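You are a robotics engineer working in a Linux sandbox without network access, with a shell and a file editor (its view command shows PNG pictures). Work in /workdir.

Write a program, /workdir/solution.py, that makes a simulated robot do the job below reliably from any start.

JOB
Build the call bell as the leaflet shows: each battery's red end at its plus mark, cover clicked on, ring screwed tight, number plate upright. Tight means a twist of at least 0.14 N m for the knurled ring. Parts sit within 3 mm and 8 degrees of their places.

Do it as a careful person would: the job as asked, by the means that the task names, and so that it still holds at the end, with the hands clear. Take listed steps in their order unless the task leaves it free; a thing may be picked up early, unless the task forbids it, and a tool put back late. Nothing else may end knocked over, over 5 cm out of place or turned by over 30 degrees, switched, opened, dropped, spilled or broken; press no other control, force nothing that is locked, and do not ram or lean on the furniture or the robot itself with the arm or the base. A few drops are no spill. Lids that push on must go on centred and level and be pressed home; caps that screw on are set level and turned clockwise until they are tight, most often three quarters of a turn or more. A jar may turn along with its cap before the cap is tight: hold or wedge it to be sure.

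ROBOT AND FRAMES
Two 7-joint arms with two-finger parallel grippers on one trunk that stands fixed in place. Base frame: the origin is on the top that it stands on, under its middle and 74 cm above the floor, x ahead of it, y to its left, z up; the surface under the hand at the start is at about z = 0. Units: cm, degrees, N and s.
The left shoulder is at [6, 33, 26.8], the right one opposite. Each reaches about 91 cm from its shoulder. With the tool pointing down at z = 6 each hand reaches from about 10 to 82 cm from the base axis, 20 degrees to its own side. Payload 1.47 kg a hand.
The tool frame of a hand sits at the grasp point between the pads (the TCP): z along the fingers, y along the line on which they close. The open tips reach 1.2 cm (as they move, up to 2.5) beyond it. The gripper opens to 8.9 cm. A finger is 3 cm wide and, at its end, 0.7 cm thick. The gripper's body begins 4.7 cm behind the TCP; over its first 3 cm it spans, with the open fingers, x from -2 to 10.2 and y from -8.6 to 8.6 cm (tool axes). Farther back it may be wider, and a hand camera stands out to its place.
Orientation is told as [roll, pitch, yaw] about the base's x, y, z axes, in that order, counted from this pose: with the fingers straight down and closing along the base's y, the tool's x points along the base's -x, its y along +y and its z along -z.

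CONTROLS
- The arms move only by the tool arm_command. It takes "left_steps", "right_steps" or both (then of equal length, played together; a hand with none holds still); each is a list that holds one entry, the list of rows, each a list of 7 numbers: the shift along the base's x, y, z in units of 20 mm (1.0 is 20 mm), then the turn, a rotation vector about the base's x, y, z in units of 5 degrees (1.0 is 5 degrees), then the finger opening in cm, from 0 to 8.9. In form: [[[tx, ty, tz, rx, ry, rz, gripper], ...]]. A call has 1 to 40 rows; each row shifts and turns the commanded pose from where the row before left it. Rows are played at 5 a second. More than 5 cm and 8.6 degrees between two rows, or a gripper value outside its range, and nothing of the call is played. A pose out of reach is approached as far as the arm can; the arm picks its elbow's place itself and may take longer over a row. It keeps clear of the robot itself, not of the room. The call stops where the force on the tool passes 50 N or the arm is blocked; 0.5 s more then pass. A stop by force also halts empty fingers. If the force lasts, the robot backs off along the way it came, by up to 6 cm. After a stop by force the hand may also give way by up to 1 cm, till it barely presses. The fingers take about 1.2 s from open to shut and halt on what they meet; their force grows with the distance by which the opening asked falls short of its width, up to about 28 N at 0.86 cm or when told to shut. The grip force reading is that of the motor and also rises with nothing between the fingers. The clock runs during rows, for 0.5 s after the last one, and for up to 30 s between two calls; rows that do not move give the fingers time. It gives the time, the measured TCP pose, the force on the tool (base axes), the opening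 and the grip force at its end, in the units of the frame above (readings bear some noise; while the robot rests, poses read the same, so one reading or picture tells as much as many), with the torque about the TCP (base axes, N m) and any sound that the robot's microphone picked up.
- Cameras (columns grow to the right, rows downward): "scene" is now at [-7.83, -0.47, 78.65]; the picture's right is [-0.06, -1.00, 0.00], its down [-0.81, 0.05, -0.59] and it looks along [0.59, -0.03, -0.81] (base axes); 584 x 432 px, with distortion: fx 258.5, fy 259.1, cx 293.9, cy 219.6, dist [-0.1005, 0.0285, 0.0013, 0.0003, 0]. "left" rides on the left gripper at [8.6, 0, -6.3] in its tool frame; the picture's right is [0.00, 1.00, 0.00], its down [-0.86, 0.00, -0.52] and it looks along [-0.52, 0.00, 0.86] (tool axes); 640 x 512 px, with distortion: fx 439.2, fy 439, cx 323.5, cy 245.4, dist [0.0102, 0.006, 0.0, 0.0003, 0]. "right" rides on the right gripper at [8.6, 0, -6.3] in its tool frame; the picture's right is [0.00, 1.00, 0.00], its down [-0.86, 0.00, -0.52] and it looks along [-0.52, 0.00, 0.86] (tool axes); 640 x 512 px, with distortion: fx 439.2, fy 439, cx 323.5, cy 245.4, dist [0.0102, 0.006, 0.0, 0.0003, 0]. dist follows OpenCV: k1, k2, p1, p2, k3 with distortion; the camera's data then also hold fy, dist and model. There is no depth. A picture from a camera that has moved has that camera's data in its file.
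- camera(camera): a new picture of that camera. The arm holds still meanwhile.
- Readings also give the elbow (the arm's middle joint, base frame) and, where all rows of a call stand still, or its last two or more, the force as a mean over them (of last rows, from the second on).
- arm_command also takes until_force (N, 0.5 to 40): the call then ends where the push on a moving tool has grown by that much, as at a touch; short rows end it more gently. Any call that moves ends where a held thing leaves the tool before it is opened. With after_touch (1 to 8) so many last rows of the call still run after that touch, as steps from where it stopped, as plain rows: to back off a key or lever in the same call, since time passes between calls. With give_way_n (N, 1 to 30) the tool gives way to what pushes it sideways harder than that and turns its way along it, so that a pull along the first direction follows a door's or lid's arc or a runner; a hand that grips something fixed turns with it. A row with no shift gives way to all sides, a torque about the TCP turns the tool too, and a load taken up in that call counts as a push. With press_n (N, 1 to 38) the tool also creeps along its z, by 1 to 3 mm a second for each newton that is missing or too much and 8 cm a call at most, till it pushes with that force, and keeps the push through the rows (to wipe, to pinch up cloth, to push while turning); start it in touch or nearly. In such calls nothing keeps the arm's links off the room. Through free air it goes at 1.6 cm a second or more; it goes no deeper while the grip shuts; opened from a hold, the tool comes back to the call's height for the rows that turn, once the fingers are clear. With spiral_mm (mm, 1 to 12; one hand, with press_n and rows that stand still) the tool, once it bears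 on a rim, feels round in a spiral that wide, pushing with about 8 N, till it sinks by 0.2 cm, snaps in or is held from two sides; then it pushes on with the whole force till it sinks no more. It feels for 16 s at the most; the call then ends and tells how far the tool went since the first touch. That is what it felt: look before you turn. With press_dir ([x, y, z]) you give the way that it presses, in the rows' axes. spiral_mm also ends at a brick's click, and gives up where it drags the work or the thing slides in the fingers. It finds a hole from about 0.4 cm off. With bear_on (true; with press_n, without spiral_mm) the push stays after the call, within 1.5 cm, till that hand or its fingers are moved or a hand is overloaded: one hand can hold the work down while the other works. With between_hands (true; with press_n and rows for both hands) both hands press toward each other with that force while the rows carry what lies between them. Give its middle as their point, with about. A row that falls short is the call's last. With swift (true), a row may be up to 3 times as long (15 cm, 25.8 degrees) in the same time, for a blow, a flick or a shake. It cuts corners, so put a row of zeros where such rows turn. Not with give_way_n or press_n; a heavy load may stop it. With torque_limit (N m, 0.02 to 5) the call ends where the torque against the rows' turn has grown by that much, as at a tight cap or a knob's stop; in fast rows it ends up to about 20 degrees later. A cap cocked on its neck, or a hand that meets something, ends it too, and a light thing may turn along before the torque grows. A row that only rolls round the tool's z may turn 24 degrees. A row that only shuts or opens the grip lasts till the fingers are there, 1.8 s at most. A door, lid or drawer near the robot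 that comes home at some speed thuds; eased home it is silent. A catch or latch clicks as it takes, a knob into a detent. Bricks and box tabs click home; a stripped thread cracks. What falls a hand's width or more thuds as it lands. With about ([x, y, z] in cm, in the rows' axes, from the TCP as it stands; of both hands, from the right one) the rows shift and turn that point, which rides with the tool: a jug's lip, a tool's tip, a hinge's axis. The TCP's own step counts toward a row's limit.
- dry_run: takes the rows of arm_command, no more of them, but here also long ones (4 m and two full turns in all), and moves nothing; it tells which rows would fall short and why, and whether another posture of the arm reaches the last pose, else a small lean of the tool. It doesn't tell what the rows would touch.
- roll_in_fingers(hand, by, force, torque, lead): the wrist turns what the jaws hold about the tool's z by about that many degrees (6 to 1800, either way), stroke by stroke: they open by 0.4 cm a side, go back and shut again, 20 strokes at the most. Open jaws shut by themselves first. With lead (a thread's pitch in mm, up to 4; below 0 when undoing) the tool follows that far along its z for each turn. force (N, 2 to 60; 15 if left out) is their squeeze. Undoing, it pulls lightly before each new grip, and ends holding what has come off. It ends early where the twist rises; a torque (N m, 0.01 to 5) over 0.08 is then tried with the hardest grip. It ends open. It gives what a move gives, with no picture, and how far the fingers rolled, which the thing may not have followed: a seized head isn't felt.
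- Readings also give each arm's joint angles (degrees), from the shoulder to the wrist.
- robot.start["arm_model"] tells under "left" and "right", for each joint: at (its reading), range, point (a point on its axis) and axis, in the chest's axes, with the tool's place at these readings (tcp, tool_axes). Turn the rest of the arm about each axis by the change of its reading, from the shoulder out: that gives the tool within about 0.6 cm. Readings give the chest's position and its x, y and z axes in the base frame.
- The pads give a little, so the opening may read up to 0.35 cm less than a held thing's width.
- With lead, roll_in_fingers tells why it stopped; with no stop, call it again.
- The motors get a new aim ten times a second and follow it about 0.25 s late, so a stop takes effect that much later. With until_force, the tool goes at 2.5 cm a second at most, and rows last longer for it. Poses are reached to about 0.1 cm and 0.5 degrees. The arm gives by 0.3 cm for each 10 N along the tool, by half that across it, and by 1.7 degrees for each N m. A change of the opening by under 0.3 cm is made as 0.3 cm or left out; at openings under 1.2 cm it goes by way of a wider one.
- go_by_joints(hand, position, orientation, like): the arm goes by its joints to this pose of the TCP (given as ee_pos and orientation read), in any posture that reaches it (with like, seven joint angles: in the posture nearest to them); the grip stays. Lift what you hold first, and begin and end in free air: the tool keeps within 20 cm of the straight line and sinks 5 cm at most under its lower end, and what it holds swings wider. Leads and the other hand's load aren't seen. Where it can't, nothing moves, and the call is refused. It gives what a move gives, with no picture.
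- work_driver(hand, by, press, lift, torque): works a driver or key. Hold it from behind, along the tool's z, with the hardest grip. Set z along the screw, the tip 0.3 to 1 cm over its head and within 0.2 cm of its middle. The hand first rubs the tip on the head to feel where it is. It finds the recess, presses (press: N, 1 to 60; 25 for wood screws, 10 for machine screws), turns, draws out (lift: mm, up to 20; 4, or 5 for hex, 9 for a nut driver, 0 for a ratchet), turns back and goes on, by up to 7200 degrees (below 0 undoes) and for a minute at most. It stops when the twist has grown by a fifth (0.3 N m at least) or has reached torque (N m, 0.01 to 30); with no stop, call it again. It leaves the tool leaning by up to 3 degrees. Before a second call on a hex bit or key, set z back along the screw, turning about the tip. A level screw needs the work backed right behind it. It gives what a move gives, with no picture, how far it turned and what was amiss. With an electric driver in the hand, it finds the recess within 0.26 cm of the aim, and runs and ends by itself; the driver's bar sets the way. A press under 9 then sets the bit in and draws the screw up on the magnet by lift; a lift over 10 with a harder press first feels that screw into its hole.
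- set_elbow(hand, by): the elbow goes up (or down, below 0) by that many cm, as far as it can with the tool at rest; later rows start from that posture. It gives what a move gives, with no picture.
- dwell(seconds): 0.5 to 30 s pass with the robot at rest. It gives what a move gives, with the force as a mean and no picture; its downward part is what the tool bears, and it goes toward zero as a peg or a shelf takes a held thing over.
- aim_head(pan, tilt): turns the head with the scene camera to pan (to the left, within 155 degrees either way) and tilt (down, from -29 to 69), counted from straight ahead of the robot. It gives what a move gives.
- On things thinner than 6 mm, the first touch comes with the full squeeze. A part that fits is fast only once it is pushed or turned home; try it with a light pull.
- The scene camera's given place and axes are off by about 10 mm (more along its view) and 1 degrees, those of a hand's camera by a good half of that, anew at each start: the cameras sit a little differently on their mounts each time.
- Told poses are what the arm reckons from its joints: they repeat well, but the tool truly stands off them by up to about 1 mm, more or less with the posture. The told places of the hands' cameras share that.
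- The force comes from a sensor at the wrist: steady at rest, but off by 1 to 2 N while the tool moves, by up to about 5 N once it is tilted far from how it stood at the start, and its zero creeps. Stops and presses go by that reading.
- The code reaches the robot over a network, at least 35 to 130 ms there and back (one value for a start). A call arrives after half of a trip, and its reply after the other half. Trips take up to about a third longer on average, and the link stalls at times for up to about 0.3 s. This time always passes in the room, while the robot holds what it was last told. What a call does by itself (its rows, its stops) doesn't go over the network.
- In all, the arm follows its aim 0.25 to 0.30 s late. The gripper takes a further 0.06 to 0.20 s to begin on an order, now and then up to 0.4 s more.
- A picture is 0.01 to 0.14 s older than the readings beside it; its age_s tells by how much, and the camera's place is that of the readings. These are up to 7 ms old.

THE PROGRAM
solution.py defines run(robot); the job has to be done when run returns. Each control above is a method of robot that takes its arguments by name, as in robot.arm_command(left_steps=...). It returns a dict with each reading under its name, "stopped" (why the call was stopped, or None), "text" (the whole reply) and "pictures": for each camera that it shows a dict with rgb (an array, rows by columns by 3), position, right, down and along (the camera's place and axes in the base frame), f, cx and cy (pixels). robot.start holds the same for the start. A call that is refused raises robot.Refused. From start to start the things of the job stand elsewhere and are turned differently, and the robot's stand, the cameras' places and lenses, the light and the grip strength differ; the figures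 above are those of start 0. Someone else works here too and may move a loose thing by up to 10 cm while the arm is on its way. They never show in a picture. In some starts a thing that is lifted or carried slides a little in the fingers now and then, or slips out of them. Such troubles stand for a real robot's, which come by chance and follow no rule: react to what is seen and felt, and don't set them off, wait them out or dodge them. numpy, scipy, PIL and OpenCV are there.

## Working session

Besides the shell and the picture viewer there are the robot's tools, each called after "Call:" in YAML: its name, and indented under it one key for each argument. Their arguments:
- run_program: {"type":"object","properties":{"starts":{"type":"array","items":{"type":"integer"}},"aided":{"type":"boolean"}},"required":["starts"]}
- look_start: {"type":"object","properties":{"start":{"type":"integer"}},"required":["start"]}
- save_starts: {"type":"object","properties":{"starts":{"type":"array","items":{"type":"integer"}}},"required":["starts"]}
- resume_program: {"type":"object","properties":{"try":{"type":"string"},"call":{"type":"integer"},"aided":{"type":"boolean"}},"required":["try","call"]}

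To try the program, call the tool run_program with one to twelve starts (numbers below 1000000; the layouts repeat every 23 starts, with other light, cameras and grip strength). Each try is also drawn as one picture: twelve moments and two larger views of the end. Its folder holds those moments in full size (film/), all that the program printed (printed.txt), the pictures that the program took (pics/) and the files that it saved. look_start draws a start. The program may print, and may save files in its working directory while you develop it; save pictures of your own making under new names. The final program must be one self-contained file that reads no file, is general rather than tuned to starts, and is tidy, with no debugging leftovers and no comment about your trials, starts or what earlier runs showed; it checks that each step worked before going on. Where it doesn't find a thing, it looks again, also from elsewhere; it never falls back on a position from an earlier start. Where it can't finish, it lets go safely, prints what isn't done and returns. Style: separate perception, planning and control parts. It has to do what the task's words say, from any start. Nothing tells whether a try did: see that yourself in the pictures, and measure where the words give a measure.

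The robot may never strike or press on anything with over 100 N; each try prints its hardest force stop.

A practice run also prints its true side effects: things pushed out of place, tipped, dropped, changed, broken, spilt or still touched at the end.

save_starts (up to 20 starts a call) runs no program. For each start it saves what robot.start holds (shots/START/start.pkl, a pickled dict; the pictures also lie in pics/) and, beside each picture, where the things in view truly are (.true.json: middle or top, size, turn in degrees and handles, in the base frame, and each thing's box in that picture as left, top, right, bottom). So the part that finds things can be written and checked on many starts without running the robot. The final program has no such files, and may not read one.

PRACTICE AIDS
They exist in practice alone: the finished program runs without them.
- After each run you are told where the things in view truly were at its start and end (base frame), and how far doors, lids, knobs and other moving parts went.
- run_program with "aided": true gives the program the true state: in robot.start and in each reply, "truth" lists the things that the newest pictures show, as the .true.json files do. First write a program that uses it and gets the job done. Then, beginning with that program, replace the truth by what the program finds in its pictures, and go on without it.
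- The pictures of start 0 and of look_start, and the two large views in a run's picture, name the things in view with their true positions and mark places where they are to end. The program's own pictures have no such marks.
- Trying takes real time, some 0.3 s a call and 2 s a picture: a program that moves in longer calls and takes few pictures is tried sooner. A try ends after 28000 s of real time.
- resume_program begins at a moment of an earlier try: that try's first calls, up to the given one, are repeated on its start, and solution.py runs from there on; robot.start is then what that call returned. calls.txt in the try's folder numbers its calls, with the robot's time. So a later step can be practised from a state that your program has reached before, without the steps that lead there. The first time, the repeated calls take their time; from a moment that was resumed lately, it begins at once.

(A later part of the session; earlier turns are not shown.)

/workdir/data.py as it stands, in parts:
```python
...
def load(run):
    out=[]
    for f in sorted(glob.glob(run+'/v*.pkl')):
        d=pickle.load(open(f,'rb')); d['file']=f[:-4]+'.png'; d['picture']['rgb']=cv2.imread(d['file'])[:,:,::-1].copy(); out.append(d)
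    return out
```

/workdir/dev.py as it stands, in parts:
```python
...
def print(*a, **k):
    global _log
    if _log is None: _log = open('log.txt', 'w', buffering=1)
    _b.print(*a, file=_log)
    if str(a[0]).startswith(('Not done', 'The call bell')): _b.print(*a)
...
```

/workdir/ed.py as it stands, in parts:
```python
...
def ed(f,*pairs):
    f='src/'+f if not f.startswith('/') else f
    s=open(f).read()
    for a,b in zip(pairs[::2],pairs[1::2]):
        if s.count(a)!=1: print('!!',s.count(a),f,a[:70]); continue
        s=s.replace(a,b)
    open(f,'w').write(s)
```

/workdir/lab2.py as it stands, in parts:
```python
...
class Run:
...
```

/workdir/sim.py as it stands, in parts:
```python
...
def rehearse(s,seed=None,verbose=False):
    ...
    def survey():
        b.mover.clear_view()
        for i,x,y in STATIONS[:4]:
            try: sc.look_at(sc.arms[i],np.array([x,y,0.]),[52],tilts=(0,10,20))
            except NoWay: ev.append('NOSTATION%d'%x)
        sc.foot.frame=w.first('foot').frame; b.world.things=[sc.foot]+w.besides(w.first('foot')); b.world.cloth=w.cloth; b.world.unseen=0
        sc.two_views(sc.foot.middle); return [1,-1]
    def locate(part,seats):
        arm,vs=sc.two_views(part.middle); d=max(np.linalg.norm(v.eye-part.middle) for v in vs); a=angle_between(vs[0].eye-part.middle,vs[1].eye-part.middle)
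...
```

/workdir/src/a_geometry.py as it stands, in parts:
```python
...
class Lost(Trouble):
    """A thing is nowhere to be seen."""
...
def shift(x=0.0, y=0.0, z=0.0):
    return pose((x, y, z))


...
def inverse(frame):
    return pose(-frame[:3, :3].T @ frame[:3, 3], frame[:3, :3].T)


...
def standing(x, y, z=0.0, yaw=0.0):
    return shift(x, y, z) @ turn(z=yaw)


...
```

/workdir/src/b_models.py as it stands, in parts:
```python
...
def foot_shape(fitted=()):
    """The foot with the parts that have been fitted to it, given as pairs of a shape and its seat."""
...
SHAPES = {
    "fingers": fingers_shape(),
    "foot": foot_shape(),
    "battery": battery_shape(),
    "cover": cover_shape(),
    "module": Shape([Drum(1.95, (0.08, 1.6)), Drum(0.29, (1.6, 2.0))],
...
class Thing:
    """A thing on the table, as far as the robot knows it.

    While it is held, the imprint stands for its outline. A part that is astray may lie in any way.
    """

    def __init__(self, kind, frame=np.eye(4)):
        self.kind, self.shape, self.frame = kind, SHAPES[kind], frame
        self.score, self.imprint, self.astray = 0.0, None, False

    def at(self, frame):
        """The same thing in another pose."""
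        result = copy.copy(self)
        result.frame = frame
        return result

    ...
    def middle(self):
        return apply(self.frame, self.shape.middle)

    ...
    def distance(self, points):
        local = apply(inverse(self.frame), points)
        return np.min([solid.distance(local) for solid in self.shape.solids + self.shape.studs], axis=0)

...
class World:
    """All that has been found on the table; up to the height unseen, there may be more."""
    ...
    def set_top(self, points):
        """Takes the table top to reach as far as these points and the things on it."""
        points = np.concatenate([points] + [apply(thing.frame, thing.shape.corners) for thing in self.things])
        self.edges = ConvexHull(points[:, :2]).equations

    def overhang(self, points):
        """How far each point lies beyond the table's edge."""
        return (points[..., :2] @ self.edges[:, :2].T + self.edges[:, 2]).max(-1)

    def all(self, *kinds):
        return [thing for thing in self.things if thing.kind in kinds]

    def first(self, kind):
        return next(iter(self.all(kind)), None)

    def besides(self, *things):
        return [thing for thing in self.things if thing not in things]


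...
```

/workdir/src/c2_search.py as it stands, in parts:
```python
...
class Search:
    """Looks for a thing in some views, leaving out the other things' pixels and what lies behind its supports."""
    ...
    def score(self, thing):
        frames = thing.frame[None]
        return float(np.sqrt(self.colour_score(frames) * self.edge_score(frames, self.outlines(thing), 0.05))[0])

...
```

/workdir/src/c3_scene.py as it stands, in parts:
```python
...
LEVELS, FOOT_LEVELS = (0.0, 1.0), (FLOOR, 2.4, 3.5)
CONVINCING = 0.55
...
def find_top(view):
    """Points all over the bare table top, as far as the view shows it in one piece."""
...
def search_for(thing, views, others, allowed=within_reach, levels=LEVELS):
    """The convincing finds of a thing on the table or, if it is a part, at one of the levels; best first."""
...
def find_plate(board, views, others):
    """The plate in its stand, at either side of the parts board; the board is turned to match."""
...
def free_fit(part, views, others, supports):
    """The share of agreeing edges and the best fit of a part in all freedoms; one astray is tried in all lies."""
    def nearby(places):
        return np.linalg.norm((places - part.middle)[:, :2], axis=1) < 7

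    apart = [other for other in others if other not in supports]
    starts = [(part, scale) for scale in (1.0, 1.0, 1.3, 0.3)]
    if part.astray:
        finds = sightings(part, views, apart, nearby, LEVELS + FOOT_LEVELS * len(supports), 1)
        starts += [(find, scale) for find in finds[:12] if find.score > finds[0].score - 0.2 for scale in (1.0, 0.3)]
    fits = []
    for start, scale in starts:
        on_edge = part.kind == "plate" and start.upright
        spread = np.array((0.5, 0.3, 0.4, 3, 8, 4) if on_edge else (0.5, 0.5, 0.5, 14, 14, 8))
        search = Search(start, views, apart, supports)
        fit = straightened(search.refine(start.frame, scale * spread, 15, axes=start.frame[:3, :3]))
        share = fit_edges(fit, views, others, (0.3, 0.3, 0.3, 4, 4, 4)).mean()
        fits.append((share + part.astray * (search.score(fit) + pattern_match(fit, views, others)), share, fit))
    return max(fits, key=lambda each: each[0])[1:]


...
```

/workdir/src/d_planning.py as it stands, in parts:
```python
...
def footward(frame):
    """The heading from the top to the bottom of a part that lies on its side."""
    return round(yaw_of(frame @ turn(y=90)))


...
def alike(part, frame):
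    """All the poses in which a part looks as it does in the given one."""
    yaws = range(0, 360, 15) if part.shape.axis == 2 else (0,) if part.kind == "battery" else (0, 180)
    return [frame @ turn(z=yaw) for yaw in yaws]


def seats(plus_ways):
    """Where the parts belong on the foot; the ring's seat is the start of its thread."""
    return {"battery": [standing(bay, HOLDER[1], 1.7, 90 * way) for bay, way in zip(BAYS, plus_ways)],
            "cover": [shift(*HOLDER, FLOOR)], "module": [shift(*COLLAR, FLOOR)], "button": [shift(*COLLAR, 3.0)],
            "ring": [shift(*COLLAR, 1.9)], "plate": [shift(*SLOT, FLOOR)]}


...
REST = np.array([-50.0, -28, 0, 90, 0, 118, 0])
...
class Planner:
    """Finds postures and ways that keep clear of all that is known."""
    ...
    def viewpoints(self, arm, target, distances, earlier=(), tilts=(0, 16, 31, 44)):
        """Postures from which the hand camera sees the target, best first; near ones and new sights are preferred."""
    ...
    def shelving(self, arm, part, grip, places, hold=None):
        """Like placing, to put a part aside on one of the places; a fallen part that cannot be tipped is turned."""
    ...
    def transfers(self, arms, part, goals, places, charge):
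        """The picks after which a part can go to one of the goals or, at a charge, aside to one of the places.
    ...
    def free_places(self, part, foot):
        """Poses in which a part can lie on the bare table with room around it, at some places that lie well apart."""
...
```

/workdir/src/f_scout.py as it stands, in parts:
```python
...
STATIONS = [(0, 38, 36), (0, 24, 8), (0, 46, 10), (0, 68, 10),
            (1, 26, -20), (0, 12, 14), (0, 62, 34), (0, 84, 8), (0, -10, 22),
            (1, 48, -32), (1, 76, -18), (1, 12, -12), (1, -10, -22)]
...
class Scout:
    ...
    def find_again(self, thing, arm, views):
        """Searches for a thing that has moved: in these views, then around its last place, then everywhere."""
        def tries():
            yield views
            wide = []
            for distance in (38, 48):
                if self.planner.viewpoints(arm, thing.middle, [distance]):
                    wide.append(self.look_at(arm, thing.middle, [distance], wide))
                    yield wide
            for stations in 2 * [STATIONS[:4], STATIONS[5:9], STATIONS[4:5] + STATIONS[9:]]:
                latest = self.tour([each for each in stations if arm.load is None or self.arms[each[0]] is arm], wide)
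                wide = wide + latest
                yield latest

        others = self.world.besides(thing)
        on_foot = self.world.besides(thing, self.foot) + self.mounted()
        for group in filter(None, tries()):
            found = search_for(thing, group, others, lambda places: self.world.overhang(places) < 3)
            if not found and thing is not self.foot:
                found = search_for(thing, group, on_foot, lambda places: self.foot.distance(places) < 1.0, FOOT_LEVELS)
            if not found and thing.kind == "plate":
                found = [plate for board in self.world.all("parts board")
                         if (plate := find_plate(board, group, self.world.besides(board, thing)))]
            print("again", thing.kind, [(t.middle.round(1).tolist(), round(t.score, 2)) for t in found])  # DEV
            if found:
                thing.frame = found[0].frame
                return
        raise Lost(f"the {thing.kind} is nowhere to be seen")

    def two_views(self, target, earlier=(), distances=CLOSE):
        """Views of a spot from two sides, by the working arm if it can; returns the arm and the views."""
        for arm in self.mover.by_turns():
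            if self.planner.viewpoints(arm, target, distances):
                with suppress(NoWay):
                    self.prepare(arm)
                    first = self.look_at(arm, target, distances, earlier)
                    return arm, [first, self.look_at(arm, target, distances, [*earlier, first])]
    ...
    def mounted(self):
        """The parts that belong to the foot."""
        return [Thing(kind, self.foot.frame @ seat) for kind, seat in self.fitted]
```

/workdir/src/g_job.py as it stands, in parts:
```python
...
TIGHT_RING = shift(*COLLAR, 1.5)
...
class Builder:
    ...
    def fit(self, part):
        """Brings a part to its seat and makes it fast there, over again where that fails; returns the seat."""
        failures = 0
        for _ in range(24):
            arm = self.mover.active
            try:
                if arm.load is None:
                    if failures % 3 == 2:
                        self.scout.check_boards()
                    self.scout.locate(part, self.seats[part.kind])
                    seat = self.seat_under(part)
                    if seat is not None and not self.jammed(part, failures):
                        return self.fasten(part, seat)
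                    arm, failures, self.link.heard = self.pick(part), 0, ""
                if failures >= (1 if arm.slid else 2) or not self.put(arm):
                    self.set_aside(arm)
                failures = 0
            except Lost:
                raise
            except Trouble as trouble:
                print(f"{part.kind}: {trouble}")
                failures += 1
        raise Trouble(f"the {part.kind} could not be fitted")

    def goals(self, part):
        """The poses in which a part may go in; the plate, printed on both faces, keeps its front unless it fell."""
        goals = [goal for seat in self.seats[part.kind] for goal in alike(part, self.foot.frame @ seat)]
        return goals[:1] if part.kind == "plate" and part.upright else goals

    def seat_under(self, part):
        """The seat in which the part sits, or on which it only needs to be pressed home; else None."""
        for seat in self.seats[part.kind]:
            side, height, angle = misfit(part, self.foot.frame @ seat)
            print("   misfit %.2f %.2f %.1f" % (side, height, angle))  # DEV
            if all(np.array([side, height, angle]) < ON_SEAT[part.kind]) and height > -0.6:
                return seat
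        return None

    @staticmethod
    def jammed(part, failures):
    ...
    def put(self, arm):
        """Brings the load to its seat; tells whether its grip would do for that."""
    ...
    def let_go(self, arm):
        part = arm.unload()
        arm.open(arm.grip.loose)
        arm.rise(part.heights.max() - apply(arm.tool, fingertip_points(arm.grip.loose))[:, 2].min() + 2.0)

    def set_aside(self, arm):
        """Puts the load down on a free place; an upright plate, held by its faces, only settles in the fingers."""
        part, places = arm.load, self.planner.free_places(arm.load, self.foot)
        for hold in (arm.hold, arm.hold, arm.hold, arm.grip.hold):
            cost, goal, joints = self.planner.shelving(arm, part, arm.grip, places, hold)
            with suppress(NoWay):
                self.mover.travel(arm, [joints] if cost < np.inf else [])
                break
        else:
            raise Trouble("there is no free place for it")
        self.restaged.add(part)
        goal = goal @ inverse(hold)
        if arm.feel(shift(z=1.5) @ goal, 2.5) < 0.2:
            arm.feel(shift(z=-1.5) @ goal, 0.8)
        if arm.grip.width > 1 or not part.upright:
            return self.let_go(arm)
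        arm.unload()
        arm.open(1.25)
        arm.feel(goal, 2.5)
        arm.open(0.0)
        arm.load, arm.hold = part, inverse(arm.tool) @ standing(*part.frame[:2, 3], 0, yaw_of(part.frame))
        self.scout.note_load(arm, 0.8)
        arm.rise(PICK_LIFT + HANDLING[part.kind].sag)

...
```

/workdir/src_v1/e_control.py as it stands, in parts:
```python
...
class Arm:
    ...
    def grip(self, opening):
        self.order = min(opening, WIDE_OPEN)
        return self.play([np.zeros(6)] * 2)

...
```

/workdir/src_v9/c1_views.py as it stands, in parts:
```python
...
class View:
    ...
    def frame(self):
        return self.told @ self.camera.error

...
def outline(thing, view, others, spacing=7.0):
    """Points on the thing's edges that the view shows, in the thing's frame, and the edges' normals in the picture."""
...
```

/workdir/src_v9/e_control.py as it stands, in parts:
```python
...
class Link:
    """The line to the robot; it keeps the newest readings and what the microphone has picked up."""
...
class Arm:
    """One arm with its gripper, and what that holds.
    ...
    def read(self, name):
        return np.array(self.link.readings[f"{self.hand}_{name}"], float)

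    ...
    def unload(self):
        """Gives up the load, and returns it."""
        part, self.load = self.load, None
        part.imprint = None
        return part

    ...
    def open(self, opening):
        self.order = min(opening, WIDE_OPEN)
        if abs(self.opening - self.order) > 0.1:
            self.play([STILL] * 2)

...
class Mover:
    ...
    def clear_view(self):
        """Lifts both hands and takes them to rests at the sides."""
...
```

```bash
cd /workdir && grep -ho "('plate', [^)]*)" runs/03*/log.txt | awk '{print $NF}' | tr -d ')' | sort | awk '{a[NR]=$1} END{print a[1],a[2],a[5],a[int(NR/2)],a[NR]}'; cat > p1.py <<'E'
from ed import ed
ed('c3_scene.py','''    fits = []
    for start, scale in starts:''','''    fits, as_fallen = [], Search(part, views, apart, supports, fallen=True)
    for start, scale in starts:''','part.astray * (search.score(fit) + pattern_match','part.astray * (as_fallen.score(fit) + pattern_match',
'on_edge = part.kind == "plate" and start.upright','on_edge = part.kind == "plate" and abs(start.lie[2, 1]) < 0.5')
ed('b_models.py','''    While it is held, the imprint stands for its outline. A part that is astray may lie in any way.
''','''    While it is held, the imprint stands for its outline. A part that is astray may lie in any way;
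    its leads are the places where it has seemed to be since it was last in hand.
''','''        self.score, self.imprint, self.astray = 0.0, None, False''','''        self.score, self.imprint, self.astray, self.leads = 0.0, None, False, []''')
ed('e_control.py','        part.imprint = None\n','        part.imprint, part.leads = None, []\n')
ed('f_scout.py','''        others = self.world.besides(thing)
        on_foot = self.world.besides(thing, self.foot) + self.mounted()
        for group in filter(None, tries()):
            found = search_for(thing, group, others, lambda places: self.world.overhang(places) < 3)
            if not found and thing is not self.foot:
                found = search_for(thing, group, on_foot, lambda places: self.foot.distance(places) < 1.0, FOOT_LEVELS)
            if not found and thing.kind == "plate":
                found = [plate for board in self.world.all("parts board")
                         if (plate := find_plate(board, group, self.world.besides(board, thing)))]
            print("again", thing.kind, [(t.middle.round(1).tolist(), round(t.score, 2)) for t in found])  # DEV
            if found:
                thing.frame = found[0].frame
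                return
        raise Lost(f"the {thing.kind} is nowhere to be seen")
''','''        for group in filter(None, tries()):
            print("again", thing.kind, len(group))  # DEV
            for find in self.finds(thing, group):
                print("   find", find.middle, round(find.score, 2))  # DEV
                followed = sum(np.linalg.norm(find.middle - lead) < 3 for lead in thing.leads)
                if find.score > CONVINCING + 0.06 * followed:
                    thing.frame, thing.leads = find.frame, thing.leads + [find.middle]
                    return
        raise Lost(f"the {thing.kind} is nowhere to be seen")

    def finds(self, thing, views):
        """Where the views show a thing: on the table or a board, on the foot, or in the plate's stand."""
        world, foot = self.world, self.foot
        yield from search_for(thing, views, world.besides(thing), lambda places: world.overhang(places) < 3)
        if thing is not foot:
            others = world.besides(thing, foot) + self.mounted()
            yield from search_for(thing, views, others, lambda places: foot.distance(places) < 1.0, FOOT_LEVELS)
        for board in world.all("parts board") if thing.kind == "plate" else ():
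            yield from filter(None, [find_plate(board, views, world.besides(board, thing))])
''','''        """Searches for a thing that has moved: in these views, then around its last place, then everywhere."""
''','''        """Searches for a thing that has moved: in these views, then around its last place, then everywhere.

        The more often a lead has been followed, the more convincing it has to be.
        """
''')
E
python p1.py; cat > e69.py <<'E'
exec(open('lab2.py').read())
class Fake:
    def __init__(s,st): s.start=st
r=Run('038_start202'); d=pickle.load(open(sorted(glob.glob(r.d+'/state*.pkl'))[-1],'rb'))
link=Link(Fake(r.st)); arms=[Arm(link,h) for h in('left','right')]; link.readings=d['last']
for a in arms: a.rest=REST
w=World(); w.unseen=0; T=w.things=[Thing(k,fr) for k,fr in d['things']]; foot=w.first('foot'); S=seats([1,-1]); S['ring']=[TIGHT_RING]
w.first('leaflet').frame=standing(48.3,1.7,0,-140); o,V=r.first(); w.set_top(find_top(o))
foot.shape=foot_shape([(SHAPES[k],x) for k in S for x in S[k] if k!='plate']); p=w.first('plate'); P=Planner(w,arms)
goals=alike(p,foot.frame@S['plate'][0])
for li in (4,1,2):
  for yaw in (-160,-115,-70,-25,20,65,110,155):
    lie=p.shape.lies[li]; p.frame=standing(37.4,17.4,0,yaw-(footward(lie) if li!=1 else 0))@lie; t=time.time()
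    if li==2: p.frame=shift(2,-3)@p.frame
    pl=P.transfers(arms,p,goals,P.free_places(p,foot),20); out=''
    if pl and pl[0].cost>20: out=p.at(P.shelving(pl[0].arm,p,pl[0].grip,P.free_places(p,foot))[1]).lie[2,:3]
    print(li,yaw,[(x.arm.hand[0],round(x.cost,1),x.grip.width) for x in pl[:1]],out,pl and inverse(pl[0].grip.hold)[:3,3],'%.0fs'%(time.time()-t))
E
python e69.py; python e68.py 038_start202 | grep " L"
```

```text
0.7 0.71 0.74 0.79 0.88
4 -160 [('l', np.float64(5.4), np.float64(0.5))]  [-0.5  -0.    4.27] 2s
4 -115 [('l', np.float64(26.0), np.float64(0.5))] [0. 0. 1.] [-0.71  0.    3.16] 17s
4 -70 [('l', np.float64(8.2), np.float64(0.5))]  [-0.64 -0.    4.34] 1s
4 -25 [('l', np.float64(33.8), np.float64(0.5))] [-1.  0.  0.] [-0.28 -0.    2.99] 15s
4 20 [('l', np.float64(8.7), np.float64(0.5))]  [-0.64 -0.    3.89] 3s
4 65 [('l', np.float64(5.1), np.float64(0.5))]  [-0.64 -0.    4.34] 2s
4 110 [('l', np.float64(32.4), np.float64(0.5))] [-1.  0.  0.] [-0.28  0.    2.99] 17s
4 155 [('l', np.float64(32.5), np.float64(0.5))] [-1.  0.  0.] [-0.28  0.    2.99] 16s
1 -160 [('l', np.float64(27.7), np.float64(0.5))] [1. 0. 0.] [1.44 0.   2.69] 37s
1 -115 [('l', np.float64(28.1), np.float64(0.5))] [-1.  0.  0.] [-1.28 -0.    2.6 ] 35s
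1 -70 [('l', np.float64(29.7), np.float64(0.5))] [1. 0. 0.] [ 0.17 -0.    2.39] 39s
1 -25 [('l', np.float64(30.7), np.float64(0.5))] [-0.  0. -1.] [-0.    0.    2.82] 35s
1 20 [('l', np.float64(27.7), np.float64(0.5))] [-1.  0.  0.] [-1.44 -0.    2.69] 39s
1 65 [('l', np.float64(28.1), np.float64(0.5))] [1. 0. 0.] [1.28 0.   2.6 ] 38s
1 110 [('l', np.float64(29.7), np.float64(0.5))] [-1.  0.  0.] [-0.17  0.    2.39] 41s
1 155 [('l', np.float64(30.7), np.float64(0.5))] [-0.  0. -1.] [-0.   -0.    2.82] 36s
2 -160 [('l', np.float64(36.3), np.float64(6.0))] [0. 1. 0.] [0.   1.96 2.99] 7s
2 -115 [('l', np.float64(8.5), np.float64(5.8))]  [-0.    2.46  5.07] 2s
2 -70 [('l', np.float64(35.0), np.float64(5.8))] [0. 1. 0.] [0.   2.   2.99] 7s
2 -25 [('l', np.float64(36.2), np.float64(5.8))] [0. 1. 0.] [-0.    2.45  2.94] 6s
2 20 [('l', np.float64(9.9), np.float64(5.8))]  [-0.    2.36  5.41] 5s
2 65 [('l', np.float64(36.6), np.float64(5.8))] [0. 1. 0.] [0.   2.28 3.03] 5s
2 110 [('l', np.float64(34.1), np.float64(5.8))] [0. 1. 0.] [-0.    2.    2.99] 7s
2 155 [('l', np.float64(36.5), np.float64(5.8))] [0. 1. 0.] [0.   2.28 3.03] 6s
  L 83 [20.95 14.55  1.74] yaw 127.6 tilt 95.7 [0.   0.34] => [20.3 16.1  3.2] lie0 yaw-144 [0.58 0.16] tilt 17.3 3s
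  L 85 [37.91 15.33  2.61] yaw -165.2 tilt 64.3 [0.44 0.4 ] => [37.5 17.3  2.9] lie5 yaw-160 [0.71 0.74] tilt 0.0 3s
  L 89 [37.68 15.49  2.64] yaw -166.1 tilt 81.4 [0.27 0.61] => [37.4 17.3  2.9] lie4 yaw-160 [0.68 0.65] tilt 0.0 3s
  L 91 [38.24 15.74  1.78] yaw -156.5 tilt 67.8 [0.26 0.61] => [37.5 17.4  2.9] lie5 yaw-160 [0.6  0.62] tilt 0.0 3s
  L 99 [37.81 40.8   4.03] yaw 36.3 tilt 11.4 [0.61 0.12] => [28.2 28.9  2.9] lie4 yaw-153 [0. 0.] tilt 0.0 3s
  L 101 [41.96 44.23  4.15] yaw 37.3 tilt 17.9 [0.22 0.64] => [41.7 44.1  3.5] lie1 yaw-88 [0.21 0.15] tilt 2.9 3s
```

```bash
cd /workdir && cat > p1.py <<'E'
from ed import ed
ed('g_job.py','''                if failures >= (1 if arm.slid else 2) or not self.put(arm):
                    self.set_aside(arm)
''','''                if failures >= (1 if arm.slid else 2):
                    self.renew_grip(arm)
                elif not self.put(arm):
                    self.set_aside(arm)
''','''    def set_aside(self, arm):
        """Puts the load down on a free place; an upright plate, held by its faces, only settles in the fingers."""
''','''    def rest_load(self, arm):
        """Lowers the load onto a free place; returns the tool pose in which it was to touch down."""
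''','''        if arm.grip.width > 1 or not part.upright:
            return self.let_go(arm)
''','''        return goal

    def set_aside(self, arm):
        self.rest_load(arm)
        self.let_go(arm)

    def renew_grip(self, arm):
        """Puts the load down, to be taken anew; an upright plate, held by its faces, only settles in the fingers."""
        part, goal = arm.load, self.rest_load(arm)
        if arm.grip.width > 1 or not part.upright:
            return self.let_go(arm)
''')
ed('/workdir/sim.py','''        b.mover.clear_view()
''','''        b.mover.clear_view(); E={**pickle.load(open('/tmp/edges0.pkl','rb')),**pickle.load(open('/tmp/edges1.pkl','rb'))}; b.world.edges=E[s%23]
''','''        sc.two_views(sc.foot.middle); return [1,-1]
''','''        ev.append('st:'+''.join('-+'[bool(b.planner.viewpoints(sc.arms[i],np.array([x,y,0.]),[52],tilts=(0,10,20)))] for i,x,y in STATIONS))
        sc.two_views(sc.foot.middle); return [1,-1]
''')
E
python p1.py; ./build.sh; head -5 lab.py; cp /tmp/edges?.pkl . ; (python sim.py 0 2 4 6 8 10 12 14 16 18 20 22 > o1.txt 2>&1 & python sim.py 1 3 5 7 9 11 13 15 17 19 21 > o2.txt 2>&1; wait); sort -n o1.txt o2.txt | cut -c1-220
```

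```text
import sys,time
from data import *
from mont import mont
_src=''.join(open(f).read() for f in sorted(glob.glob('src/*.py')))
exec(compile(_src,'ALL','exec')); open('ALL','w').write(_src)
 0 ok st:+++++++++++++ bat:l25 bat:l25 cov:l0 mod:l0 but:l0 rin:l35 pla:l24 legs 91 short  24s
 1 ok st:+++++++++++++ bat:l17 bat:l25 cov:l0 mod:l0 but:l0 rin:l24 pla:l24 legs 87 short  28s
 2 ok st:+++++++++++++ bat:l25 bat:r25F cov:r12 mod:r24 but:r0 rin:r12 pla:r0 legs 114 short [array([ 119.,  -38.,  -84.,   81.,  -39.,  101., -151.])] 28s
 3 ok st:+++++++++++++ bat:l25 bat:l25 cov:l0 mod:l0 but:l12 rin:l0 pla:l0 legs 85 short  27s
 4 ok st:+++++++++++++ bat:l25 bat:l44 cov:l0 mod:l0 but:l0 rin:l0 pla:l0 legs 92 short  29s
 5 ok st:+++++++++++++ bat:r17F bat:r25F cov:r12 mod:r0 but:r0 rin:r0 pla:r0 legs 127 short  32s
 6 ok st:+++++++++++++ bat:l25 bat:l25 cov:l0 mod:l24 but:l0 rin:l0 pla:l12 legs 85 short  24s
 7 ok st:+++++++++++++ bat:l25 bat:l17F cov:l0 mod:l0 but:l24 rin:l0 pla:l0 legs 98 short [array([ -79.,   10.,   90.,   87.,   -9.,  107., -166.])] 27s
 8 ok st:+++++++++++++ bat:l25 bat:l17 cov:l0 mod:l0 but:l12 rin:l0 pla:l12 legs 101 short  26s
 9 ok st:+++++++++++++ bat:l25 bat:l44 cov:l0 mod:l0 but:l0 rin:l12 pla:l0 legs 88 short  33s
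10 ok st:+++++++++++++ bat:l25 bat:l25 cov:l0 mod:l0 but:l0 rin:l0 pla:l0 legs 98 short  28s
11 ok st:+++++++++++++ bat:l25 bat:l25 cov:l0 mod:l0 but:l0 rin:l0 pla:l0 legs 89 short  28s
12 ok st:+++++++++++++ bat:l44 bat:l17 cov:l0 mod:l0 but:l35 rin:l0 pla:l12 legs 91 short  33s
13 ok st:+++++++++++++ bat:l25 bat:l0 aside bat:l25 cov:l0 mod:l0 but:l0 rin:l12 pla:l12 legs 94 short  36s
14 ok st:+++++++++++++ bat:l44 bat:l12F aside bat:l17 cov:l12 mod:l12 but:l12 rin:l12 pla:l0 legs 152 short [array([  68.,  -35.,  -77.,  170.,  -64.,   38., -128.]), array([  77.,  -47.,  -82.,  170.,  -73.,   49., -132
15 ok st:+++++++++++++ bat:l25 bat:l25 cov:l0 mod:l12 but:l0 rin:l0 pla:l12 legs 92 short  27s
16 ok st:+++++++++++++ bat:l25 bat:l24 aside bat:l17 cov:l0 mod:l0 but:l12 rin:l0 pla:l0 legs 99 short  37s
17 ok st:+++++++++++++ bat:l25 bat:l25 cov:l0 mod:l0 but:l12 rin:l0 pla:l12 legs 89 short  28s
18 ok st:+++++++++++++ bat:l17F bat:l17F cov:l0 mod:l12 but:l12 rin:l12 pla:r12 legs 116 short  41s
19 ok st:+++++++++++++ bat:l25 bat:l25 cov:l0 mod:l12 but:l0 rin:l0 pla:l0 legs 90 short  27s
20 ok st:+++++++++++++ bat:l25 bat:l25 cov:l0 mod:l0 but:l0 rin:l0 pla:l0 legs 86 short  29s
21 ok st:+++++++++++++ bat:l25 bat:l25 cov:l0 mod:l0 but:l0 rin:l0 pla:l0 legs 89 short  31s
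22 ok st:+++++++++++++ bat:l34 bat:l17 cov:l0 mod:l0 but:l12 rin:l0 pla:l12 legs 90 short  34s
```

Call:
run_program:
  starts: [202,258,255,257,267,271,281,190,191,192,193,194]

```text
start 202: the program ran to its end; ended at 633 s after 355 calls; force stops 0; side effects: none; picture: runs/040_start202/film.png
truly, at the start (base frame, cm): call bell foot middle [28.4, 22.6, 1.4], turned 36.0 degrees; bell battery middle [13.0, 21.6, 0.7], turned 97.0 degrees; bell battery middle [4.7, 9.3, 1.7], turned 171.0 degrees; radio module middle [40.2, 28.8, 2.1], turned -44.0 degrees; bell button middle [55.8, 31.0, 1.8], turned -67.0 degrees; table number plate middle [49.1, 28.3, 4.0], turned -143.0 degrees; battery cover middle [18.6, 0.5, 2.1], turned 60.0 degrees; knurled ring middle [48.5, 38.5, 2.1], turned -110.0 degrees; call bell leaflet middle [48.3, 1.7, 13.3], turned -140.0 degrees; bell parts board middle [44.6, 34.3, 1.0], turned -143.0 degrees
truly, at the end (base frame, cm): call bell foot middle [27.8, 21.7, 1.4], turned 37.0 degrees; bell button middle [25.6, 18.6, 3.8], turned -93.0 degrees; table number plate middle [25.4, 24.8, 4.4], turned 37.0 degrees; battery cover middle [31.5, 23.0, 2.5], turned -143.0 degrees; knurled ring middle [25.6, 18.5, 2.6], turned -156.0 degrees
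The call bell is built.

start 258: the program ran to its end; ended at 755 s after 428 calls; force stops 0; side effects: none; picture: runs/040_start258/film.png
truly, at the start (base frame, cm): call bell foot middle [20.5, -2.7, 1.4], turned 128.0 degrees; bell battery middle [12.5, -23.0, 0.7], turned -149.0 degrees; bell battery middle [16.4, -34.3, 0.7], turned -98.0 degrees; radio module middle [20.9, 17.1, 2.1], turned 23.0 degrees; bell button middle [32.9, 26.4, 1.8], turned 108.0 degrees; table number plate middle [35.5, 17.9, 4.0], turned -92.0 degrees; battery cover middle [30.9, -24.2, 2.1], turned 20.0 degrees; knurled ring middle [29.0, 18.1, 2.1], turned -92.0 degrees; call bell leaflet middle [52.3, -0.2, 13.3], turned -81.0 degrees; bell parts board middle [28.0, 18.1, 1.0], turned -92.0 degrees; battery board middle [26.7, -20.4, 0.9], turned -92.0 degrees; red uniform t-shirt middle [39.7, 44.1, 4.0], its own corners (two of the hem, then the upper outer ends) [[27.8, 44.6, 0.6], [40.7, 45.3, 0.2], [29.6, 33.1, 0.9], [31.3, 50.9, 0.1]], the middle of its top edge [51.1, 41.2, 0.5], 13% lying open
truly, at the end (base frame, cm): call bell foot middle [20.4, -3.0, 1.4], turned 128.0 degrees; bell button middle [23.7, -5.2, 3.8], turned 180.0 degrees; table number plate middle [17.3, -5.3, 4.4], turned 128.0 degrees; battery cover middle [19.1, 0.7, 2.5], turned 128.0 degrees; knurled ring middle [23.6, -5.1, 2.6], turned -50.0 degrees
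The call bell is built.

start 255: the program ran to its end; ended at 735 s after 412 calls; force stops 0; side effects: none; picture: runs/040_start255/film.png
truly, at the start (base frame, cm): call bell foot middle [19.9, 3.1, 1.4], turned -128.0 degrees; bell battery middle [13.6, -8.9, 0.7], turned 132.0 degrees; bell battery middle [17.3, -29.0, 0.7], turned 85.0 degrees; radio module middle [17.0, 22.0, 1.8], turned 7.0 degrees; bell button middle [35.3, 14.5, 1.6], turned -131.0 degrees; table number plate middle [35.0, 23.6, 4.0], turned -95.0 degrees; battery cover middle [27.0, -20.9, 2.1], turned 38.0 degrees; knurled ring middle [25.3, 29.9, 2.1], turned 39.0 degrees; call bell leaflet middle [52.4, 7.5, 13.3], turned -100.0 degrees; battery board middle [26.4, -15.8, 0.9], turned -96.0 degrees; bell parts board middle [27.5, 24.3, 1.0], turned -95.0 degrees
truly, at the end (base frame, cm): call bell foot middle [15.1, 6.0, 1.4], turned -125.0 degrees; bell button middle [16.2, 9.7, 3.8], turned -154.0 degrees; table number plate middle [18.2, 3.8, 4.4], turned -125.0 degrees; battery cover middle [12.0, 3.7, 2.5], turned 55.0 degrees; knurled ring middle [16.2, 9.7, 2.6], turned 29.0 degrees
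The call bell is built.

start 257: the program ran to its end; ended at 565 s after 331 calls; force stops 0; side effects: none; picture: runs/040_start257/film.png
truly, at the start (base frame, cm): call bell foot middle [39.1, 14.2, 1.4], turned -172.0 degrees; bell battery middle [19.9, 25.5, 0.7], turned -109.0 degrees; bell battery middle [6.8, 3.1, 0.7], turned 59.0 degrees; radio module middle [61.4, 18.5, 2.1], turned 65.0 degrees; bell button middle [67.4, 15.7, 1.5], turned -2.0 degrees; table number plate middle [57.4, 3.9, 4.0], turned 176.0 degrees; battery cover middle [26.0, -0.4, 1.8], turned 96.0 degrees; knurled ring middle [52.7, 11.6, 2.1], turned -91.0 degrees; call bell leaflet middle [39.5, -17.2, 13.3], turned 173.0 degrees; bell parts board middle [58.0, 11.4, 1.0], turned 176.0 degrees; battery board middle [19.4, 8.8, 0.9], turned 180.0 degrees
truly, at the end (base frame, cm): call bell foot middle [37.8, 14.8, 1.4], turned -172.0 degrees; bell button middle [41.3, 16.4, 3.8], turned 24.0 degrees; table number plate middle [38.4, 10.9, 4.4], turned -172.0 degrees; battery cover middle [34.0, 15.4, 2.5], turned 8.0 degrees; knurled ring middle [41.3, 16.4, 2.6], turned -126.0 degrees
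The call bell is built.

start 267: the program ran to its end; ended at 1387 s after 806 calls; force stops 0; side effects: none; picture: runs/040_start267/film.png
truly, at the start (base frame, cm): call bell foot middle [26.4, 24.9, 1.4], turned 65.0 degrees; bell battery middle [6.7, 20.1, 1.7], turned -137.0 degrees; bell battery middle [2.0, 13.2, 1.7], turned -4.0 degrees; radio module middle [30.6, 40.7, 2.1], turned 177.0 degrees; bell button middle [40.9, 50.3, 1.8], turned -60.0 degrees; table number plate middle [45.8, 32.4, 4.0], turned -141.0 degrees; battery cover middle [14.6, 9.7, 2.1], turned 16.0 degrees; knurled ring middle [41.7, 37.4, 2.1], turned -141.0 degrees; call bell leaflet middle [41.9, 4.9, 13.3], turned -137.0 degrees; bell parts board middle [41.0, 38.2, 1.0], turned -141.0 degrees
truly, at the end (base frame, cm): call bell foot middle [24.2, 25.0, 1.4], turned 69.0 degrees; bell button middle [24.0, 21.1, 3.8], turned 11.0 degrees; table number plate middle [20.5, 26.4, 4.4], turned 68.0 degrees; battery cover middle [26.6, 28.0, 2.5], turned 69.0 degrees; knurled ring middle [24.0, 21.1, 2.6], turned 130.0 degrees
The call bell is built.

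start 271: the program ran to its end; ended at 576 s after 345 calls; force stops 0; side effects: none; picture: runs/040_start271/film.png
truly, at the start (base frame, cm): call bell foot middle [28.4, 22.6, 1.4], turned 36.0 degrees; bell battery middle [13.0, 21.6, 0.7], turned 97.0 degrees; bell battery middle [4.7, 9.3, 1.7], turned 171.0 degrees; radio module middle [40.2, 28.8, 2.1], turned -44.0 degrees; bell button middle [55.8, 31.0, 1.8], turned -67.0 degrees; table number plate middle [49.1, 28.3, 4.0], turned -143.0 degrees; battery cover middle [18.6, 0.5, 2.1], turned 60.0 degrees; knurled ring middle [48.5, 38.5, 2.1], turned -110.0 degrees; call bell leaflet middle [48.3, 1.7, 13.3], turned -140.0 degrees; bell parts board middle [44.6, 34.3, 1.0], turned -143.0 degrees; red uniform t-shirt middle [72.0, 39.9, 4.0], its own corners (two of the hem, then the upper outer ends) [[64.7, 49.3, 0.6], [73.5, 39.9, 0.2], [57.0, 40.5, 0.9], [71.7, 50.6, 0.1]], the middle of its top edge [77.1, 29.2, 0.5], 13% lying open; battery board middle [13.1, 7.4, 0.9], turned -141.0 degrees
truly, at the end (base frame, cm): call bell foot middle [28.4, 22.7, 1.4], turned 36.0 degrees; bell button middle [26.1, 19.5, 3.8], turned 19.0 degrees; table number plate middle [26.2, 25.9, 4.4], turned 36.0 degrees; battery cover middle [32.1, 23.9, 2.5], turned -144.0 degrees; knurled ring middle [26.1, 19.5, 2.6], turned 175.0 degrees
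The call bell is built.

start 281: the program ran to its end; ended at 702 s after 405 calls; force stops 0; side effects: none; picture: runs/040_start281/film.png
truly, at the start (base frame, cm): call bell foot middle [20.5, -2.7, 1.4], turned 128.0 degrees; bell battery middle [12.5, -23.0, 0.7], turned -149.0 degrees; bell battery middle [16.4, -34.3, 0.7], turned -98.0 degrees; radio module middle [20.9, 17.1, 2.1], turned 23.0 degrees; bell button middle [32.9, 26.4, 1.8], turned 108.0 degrees; table number plate middle [35.5, 17.9, 4.0], turned -92.0 degrees; battery cover middle [30.9, -24.2, 2.1], turned 20.0 degrees; knurled ring middle [29.0, 18.1, 2.1], turned -92.0 degrees; call bell leaflet middle [52.3, -0.2, 13.3], turned -81.0 degrees; battery board middle [26.7, -20.4, 0.9], turned -92.0 degrees; bell parts board middle [28.0, 18.1, 1.0], turned -92.0 degrees
truly, at the end (base frame, cm): call bell foot middle [20.7, -2.9, 1.4], turned 130.0 degrees; bell button middle [24.0, -5.0, 3.8], turned 99.0 degrees; table number plate middle [17.7, -5.4, 4.4], turned 130.0 degrees; battery cover middle [19.3, 0.7, 2.5], turned 130.0 degrees; knurled ring middle [24.0, -5.0, 2.6], turned -134.0 degrees
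The call bell is built.

start 190: the program ran to its end; ended at 587 s after 312 calls; force stops 0; side effects: bell radio on the floor; picture: runs/040_start190/film.png
truly, at the start (base frame, cm): call bell foot middle [49.0, 10.9, 1.4], turned -173.0 degrees; bell battery middle [36.3, 10.8, 1.7], turned -19.0 degrees; bell battery middle [23.2, 19.3, 0.7], turned 85.0 degrees; radio module middle [74.6, 9.1, 2.1], turned -156.0 degrees; bell button middle [63.6, 19.0, 1.8], turned -109.0 degrees; table number plate middle [73.4, 4.8, 4.0], turned -167.0 degrees; battery cover middle [34.8, 1.4, 2.1], turned -126.0 degrees; knurled ring middle [65.4, 6.1, 2.1], turned 101.0 degrees; call bell leaflet middle [54.7, -15.0, 13.3], turned -173.0 degrees; battery board middle [30.7, 8.0, 0.9], turned -172.0 degrees
truly, at the end (base frame, cm): call bell foot middle [49.0, 10.9, 1.4], turned -173.0 degrees; bell button middle [63.6, 19.0, 1.8], turned -109.0 degrees; table number plate middle [73.4, 4.8, 4.0], turned -167.0 degrees; battery cover middle [45.2, 11.7, 2.5], turned -173.0 degrees; knurled ring middle [66.2, 6.3, 2.1], turned 107.0 degrees
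Not done: module, button, ring, plate (the module is nowhere to be seen)

start 191: the program ran to its end; ended at 511 s after 322 calls; force stops 0; side effects: none; picture: runs/040_start191/film.png
truly, at the start (base frame, cm): call bell foot middle [49.9, 9.8, 1.4], turned -90.0 degrees; bell battery middle [35.8, 16.5, 1.7], turned -79.0 degrees; bell battery middle [19.1, 26.2, 0.7], turned 132.0 degrees; radio module middle [60.2, 4.6, 1.7], turned 141.0 degrees; bell button middle [79.1, 14.2, 1.4], turned 79.0 degrees; table number plate middle [69.7, 5.9, 4.0], turned -179.0 degrees; battery cover middle [24.8, 4.9, 2.1], turned 25.0 degrees; knurled ring middle [62.2, 13.3, 2.1], turned -104.0 degrees; call bell leaflet middle [47.6, -11.2, 13.3], turned -176.0 degrees; battery board middle [30.5, 10.8, 0.9], turned -180.0 degrees
truly, at the end (base frame, cm): call bell foot middle [50.0, 9.8, 1.4], turned -90.0 degrees; bell button middle [48.8, 13.5, 3.8], turned 56.0 degrees; table number plate middle [53.9, 9.8, 4.4], turned -89.0 degrees; battery cover middle [48.8, 6.1, 2.5], turned 90.0 degrees; knurled ring middle [48.8, 13.5, 2.6], turned -127.0 degrees
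The call bell is built.

start 192: the program ran to its end; ended at 529 s after 335 calls; force stops 0; side effects: none; picture: runs/040_start192/film.png
truly, at the start (base frame, cm): call bell foot middle [50.7, 6.5, 1.4], turned 30.0 degrees; bell battery middle [37.2, 22.9, 0.7], turned -86.0 degrees; bell battery middle [25.8, 15.9, 1.7], turned -118.0 degrees; radio module middle [71.3, 18.7, 2.1], turned 91.0 degrees; bell button middle [78.2, 14.1, 1.8], turned -66.0 degrees; table number plate middle [71.0, 2.4, 4.0], turned 177.0 degrees; battery cover middle [33.4, 3.9, 2.1], turned -76.0 degrees; knurled ring middle [71.3, 8.9, 2.1], turned 177.0 degrees; call bell leaflet middle [51.3, -13.7, 13.3], turned 179.0 degrees; battery board middle [31.7, 11.1, 0.9], turned 179.0 degrees
truly, at the end (base frame, cm): call bell foot middle [50.7, 6.5, 1.4], turned 29.0 degrees; bell button middle [48.0, 3.6, 3.8], turned -108.0 degrees; table number plate middle [48.8, 9.9, 4.4], turned 29.0 degrees; battery cover middle [54.5, 7.2, 2.5], turned 30.0 degrees; knurled ring middle [48.1, 3.6, 2.6], turned -158.0 degrees
The call bell is built.

start 193: the program ran to its end; ended at 539 s after 329 calls; force stops 0; side effects: none; picture: runs/040_start193/film.png
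truly, at the start (base frame, cm): call bell foot middle [46.3, 12.6, 1.4], turned -173.0 degrees; bell battery middle [28.2, 14.1, 1.7], turned 100.0 degrees; bell battery middle [20.0, 15.0, 1.7], turned -87.0 degrees; radio module middle [57.3, 25.9, 2.1], turned -54.0 degrees; bell button middle [63.5, 15.4, 1.8], turned -31.0 degrees; table number plate middle [66.3, 10.0, 4.0], turned -177.0 degrees; battery cover middle [25.1, 3.8, 2.1], turned -117.0 degrees; knurled ring middle [75.0, 14.6, 2.0], turned 90.0 degrees; call bell leaflet middle [45.6, -10.8, 13.3], turned -171.0 degrees; battery board middle [23.5, 12.9, 0.9], turned 180.0 degrees; bell parts board middle [65.9, 17.5, 1.0], turned -177.0 degrees
truly, at the end (base frame, cm): call bell foot middle [46.1, 12.6, 1.4], turned -174.0 degrees; bell button middle [49.7, 14.2, 3.8], turned -22.0 degrees; table number plate middle [46.6, 8.8, 4.4], turned -173.0 degrees; battery cover middle [42.3, 13.4, 2.5], turned -174.0 degrees; knurled ring middle [49.7, 14.2, 2.6], turned 113.0 degrees
The call bell is built.

start 194: the program ran to its end; ended at 540 s after 323 calls; force stops 0; side effects: none; picture: runs/040_start194/film.png
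truly, at the start (base frame, cm): call bell foot middle [45.7, 8.2, 1.4], turned 85.0 degrees; bell battery middle [25.5, 19.6, 1.7], turned 160.0 degrees; bell battery middle [16.0, 18.6, 1.5], turned -174.0 degrees; radio module middle [64.2, 19.7, 2.1], turned -66.0 degrees; bell button middle [71.2, 17.7, 1.8], turned 20.0 degrees; table number plate middle [62.6, 5.6, 4.0], turned 178.0 degrees; battery cover middle [16.4, 4.7, 2.1], turned 132.0 degrees; knurled ring middle [62.9, 12.1, 2.1], turned 178.0 degrees; call bell leaflet middle [35.3, -14.7, 13.3], turned -173.0 degrees; battery board middle [21.6, 9.5, 0.9], turned -165.0 degrees; bell parts board middle [63.0, 13.1, 1.0], turned 178.0 degrees
truly, at the end (base frame, cm): call bell foot middle [45.4, 8.2, 1.4], turned 86.0 degrees; bell button middle [46.3, 4.4, 3.8], turned -49.0 degrees; table number plate middle [41.6, 8.5, 4.4], turned 87.0 degrees; battery cover middle [46.8, 11.8, 2.5], turned 86.0 degrees; knurled ring middle [46.4, 4.4, 2.6], turned -178.0 degrees
The call bell is built.
```

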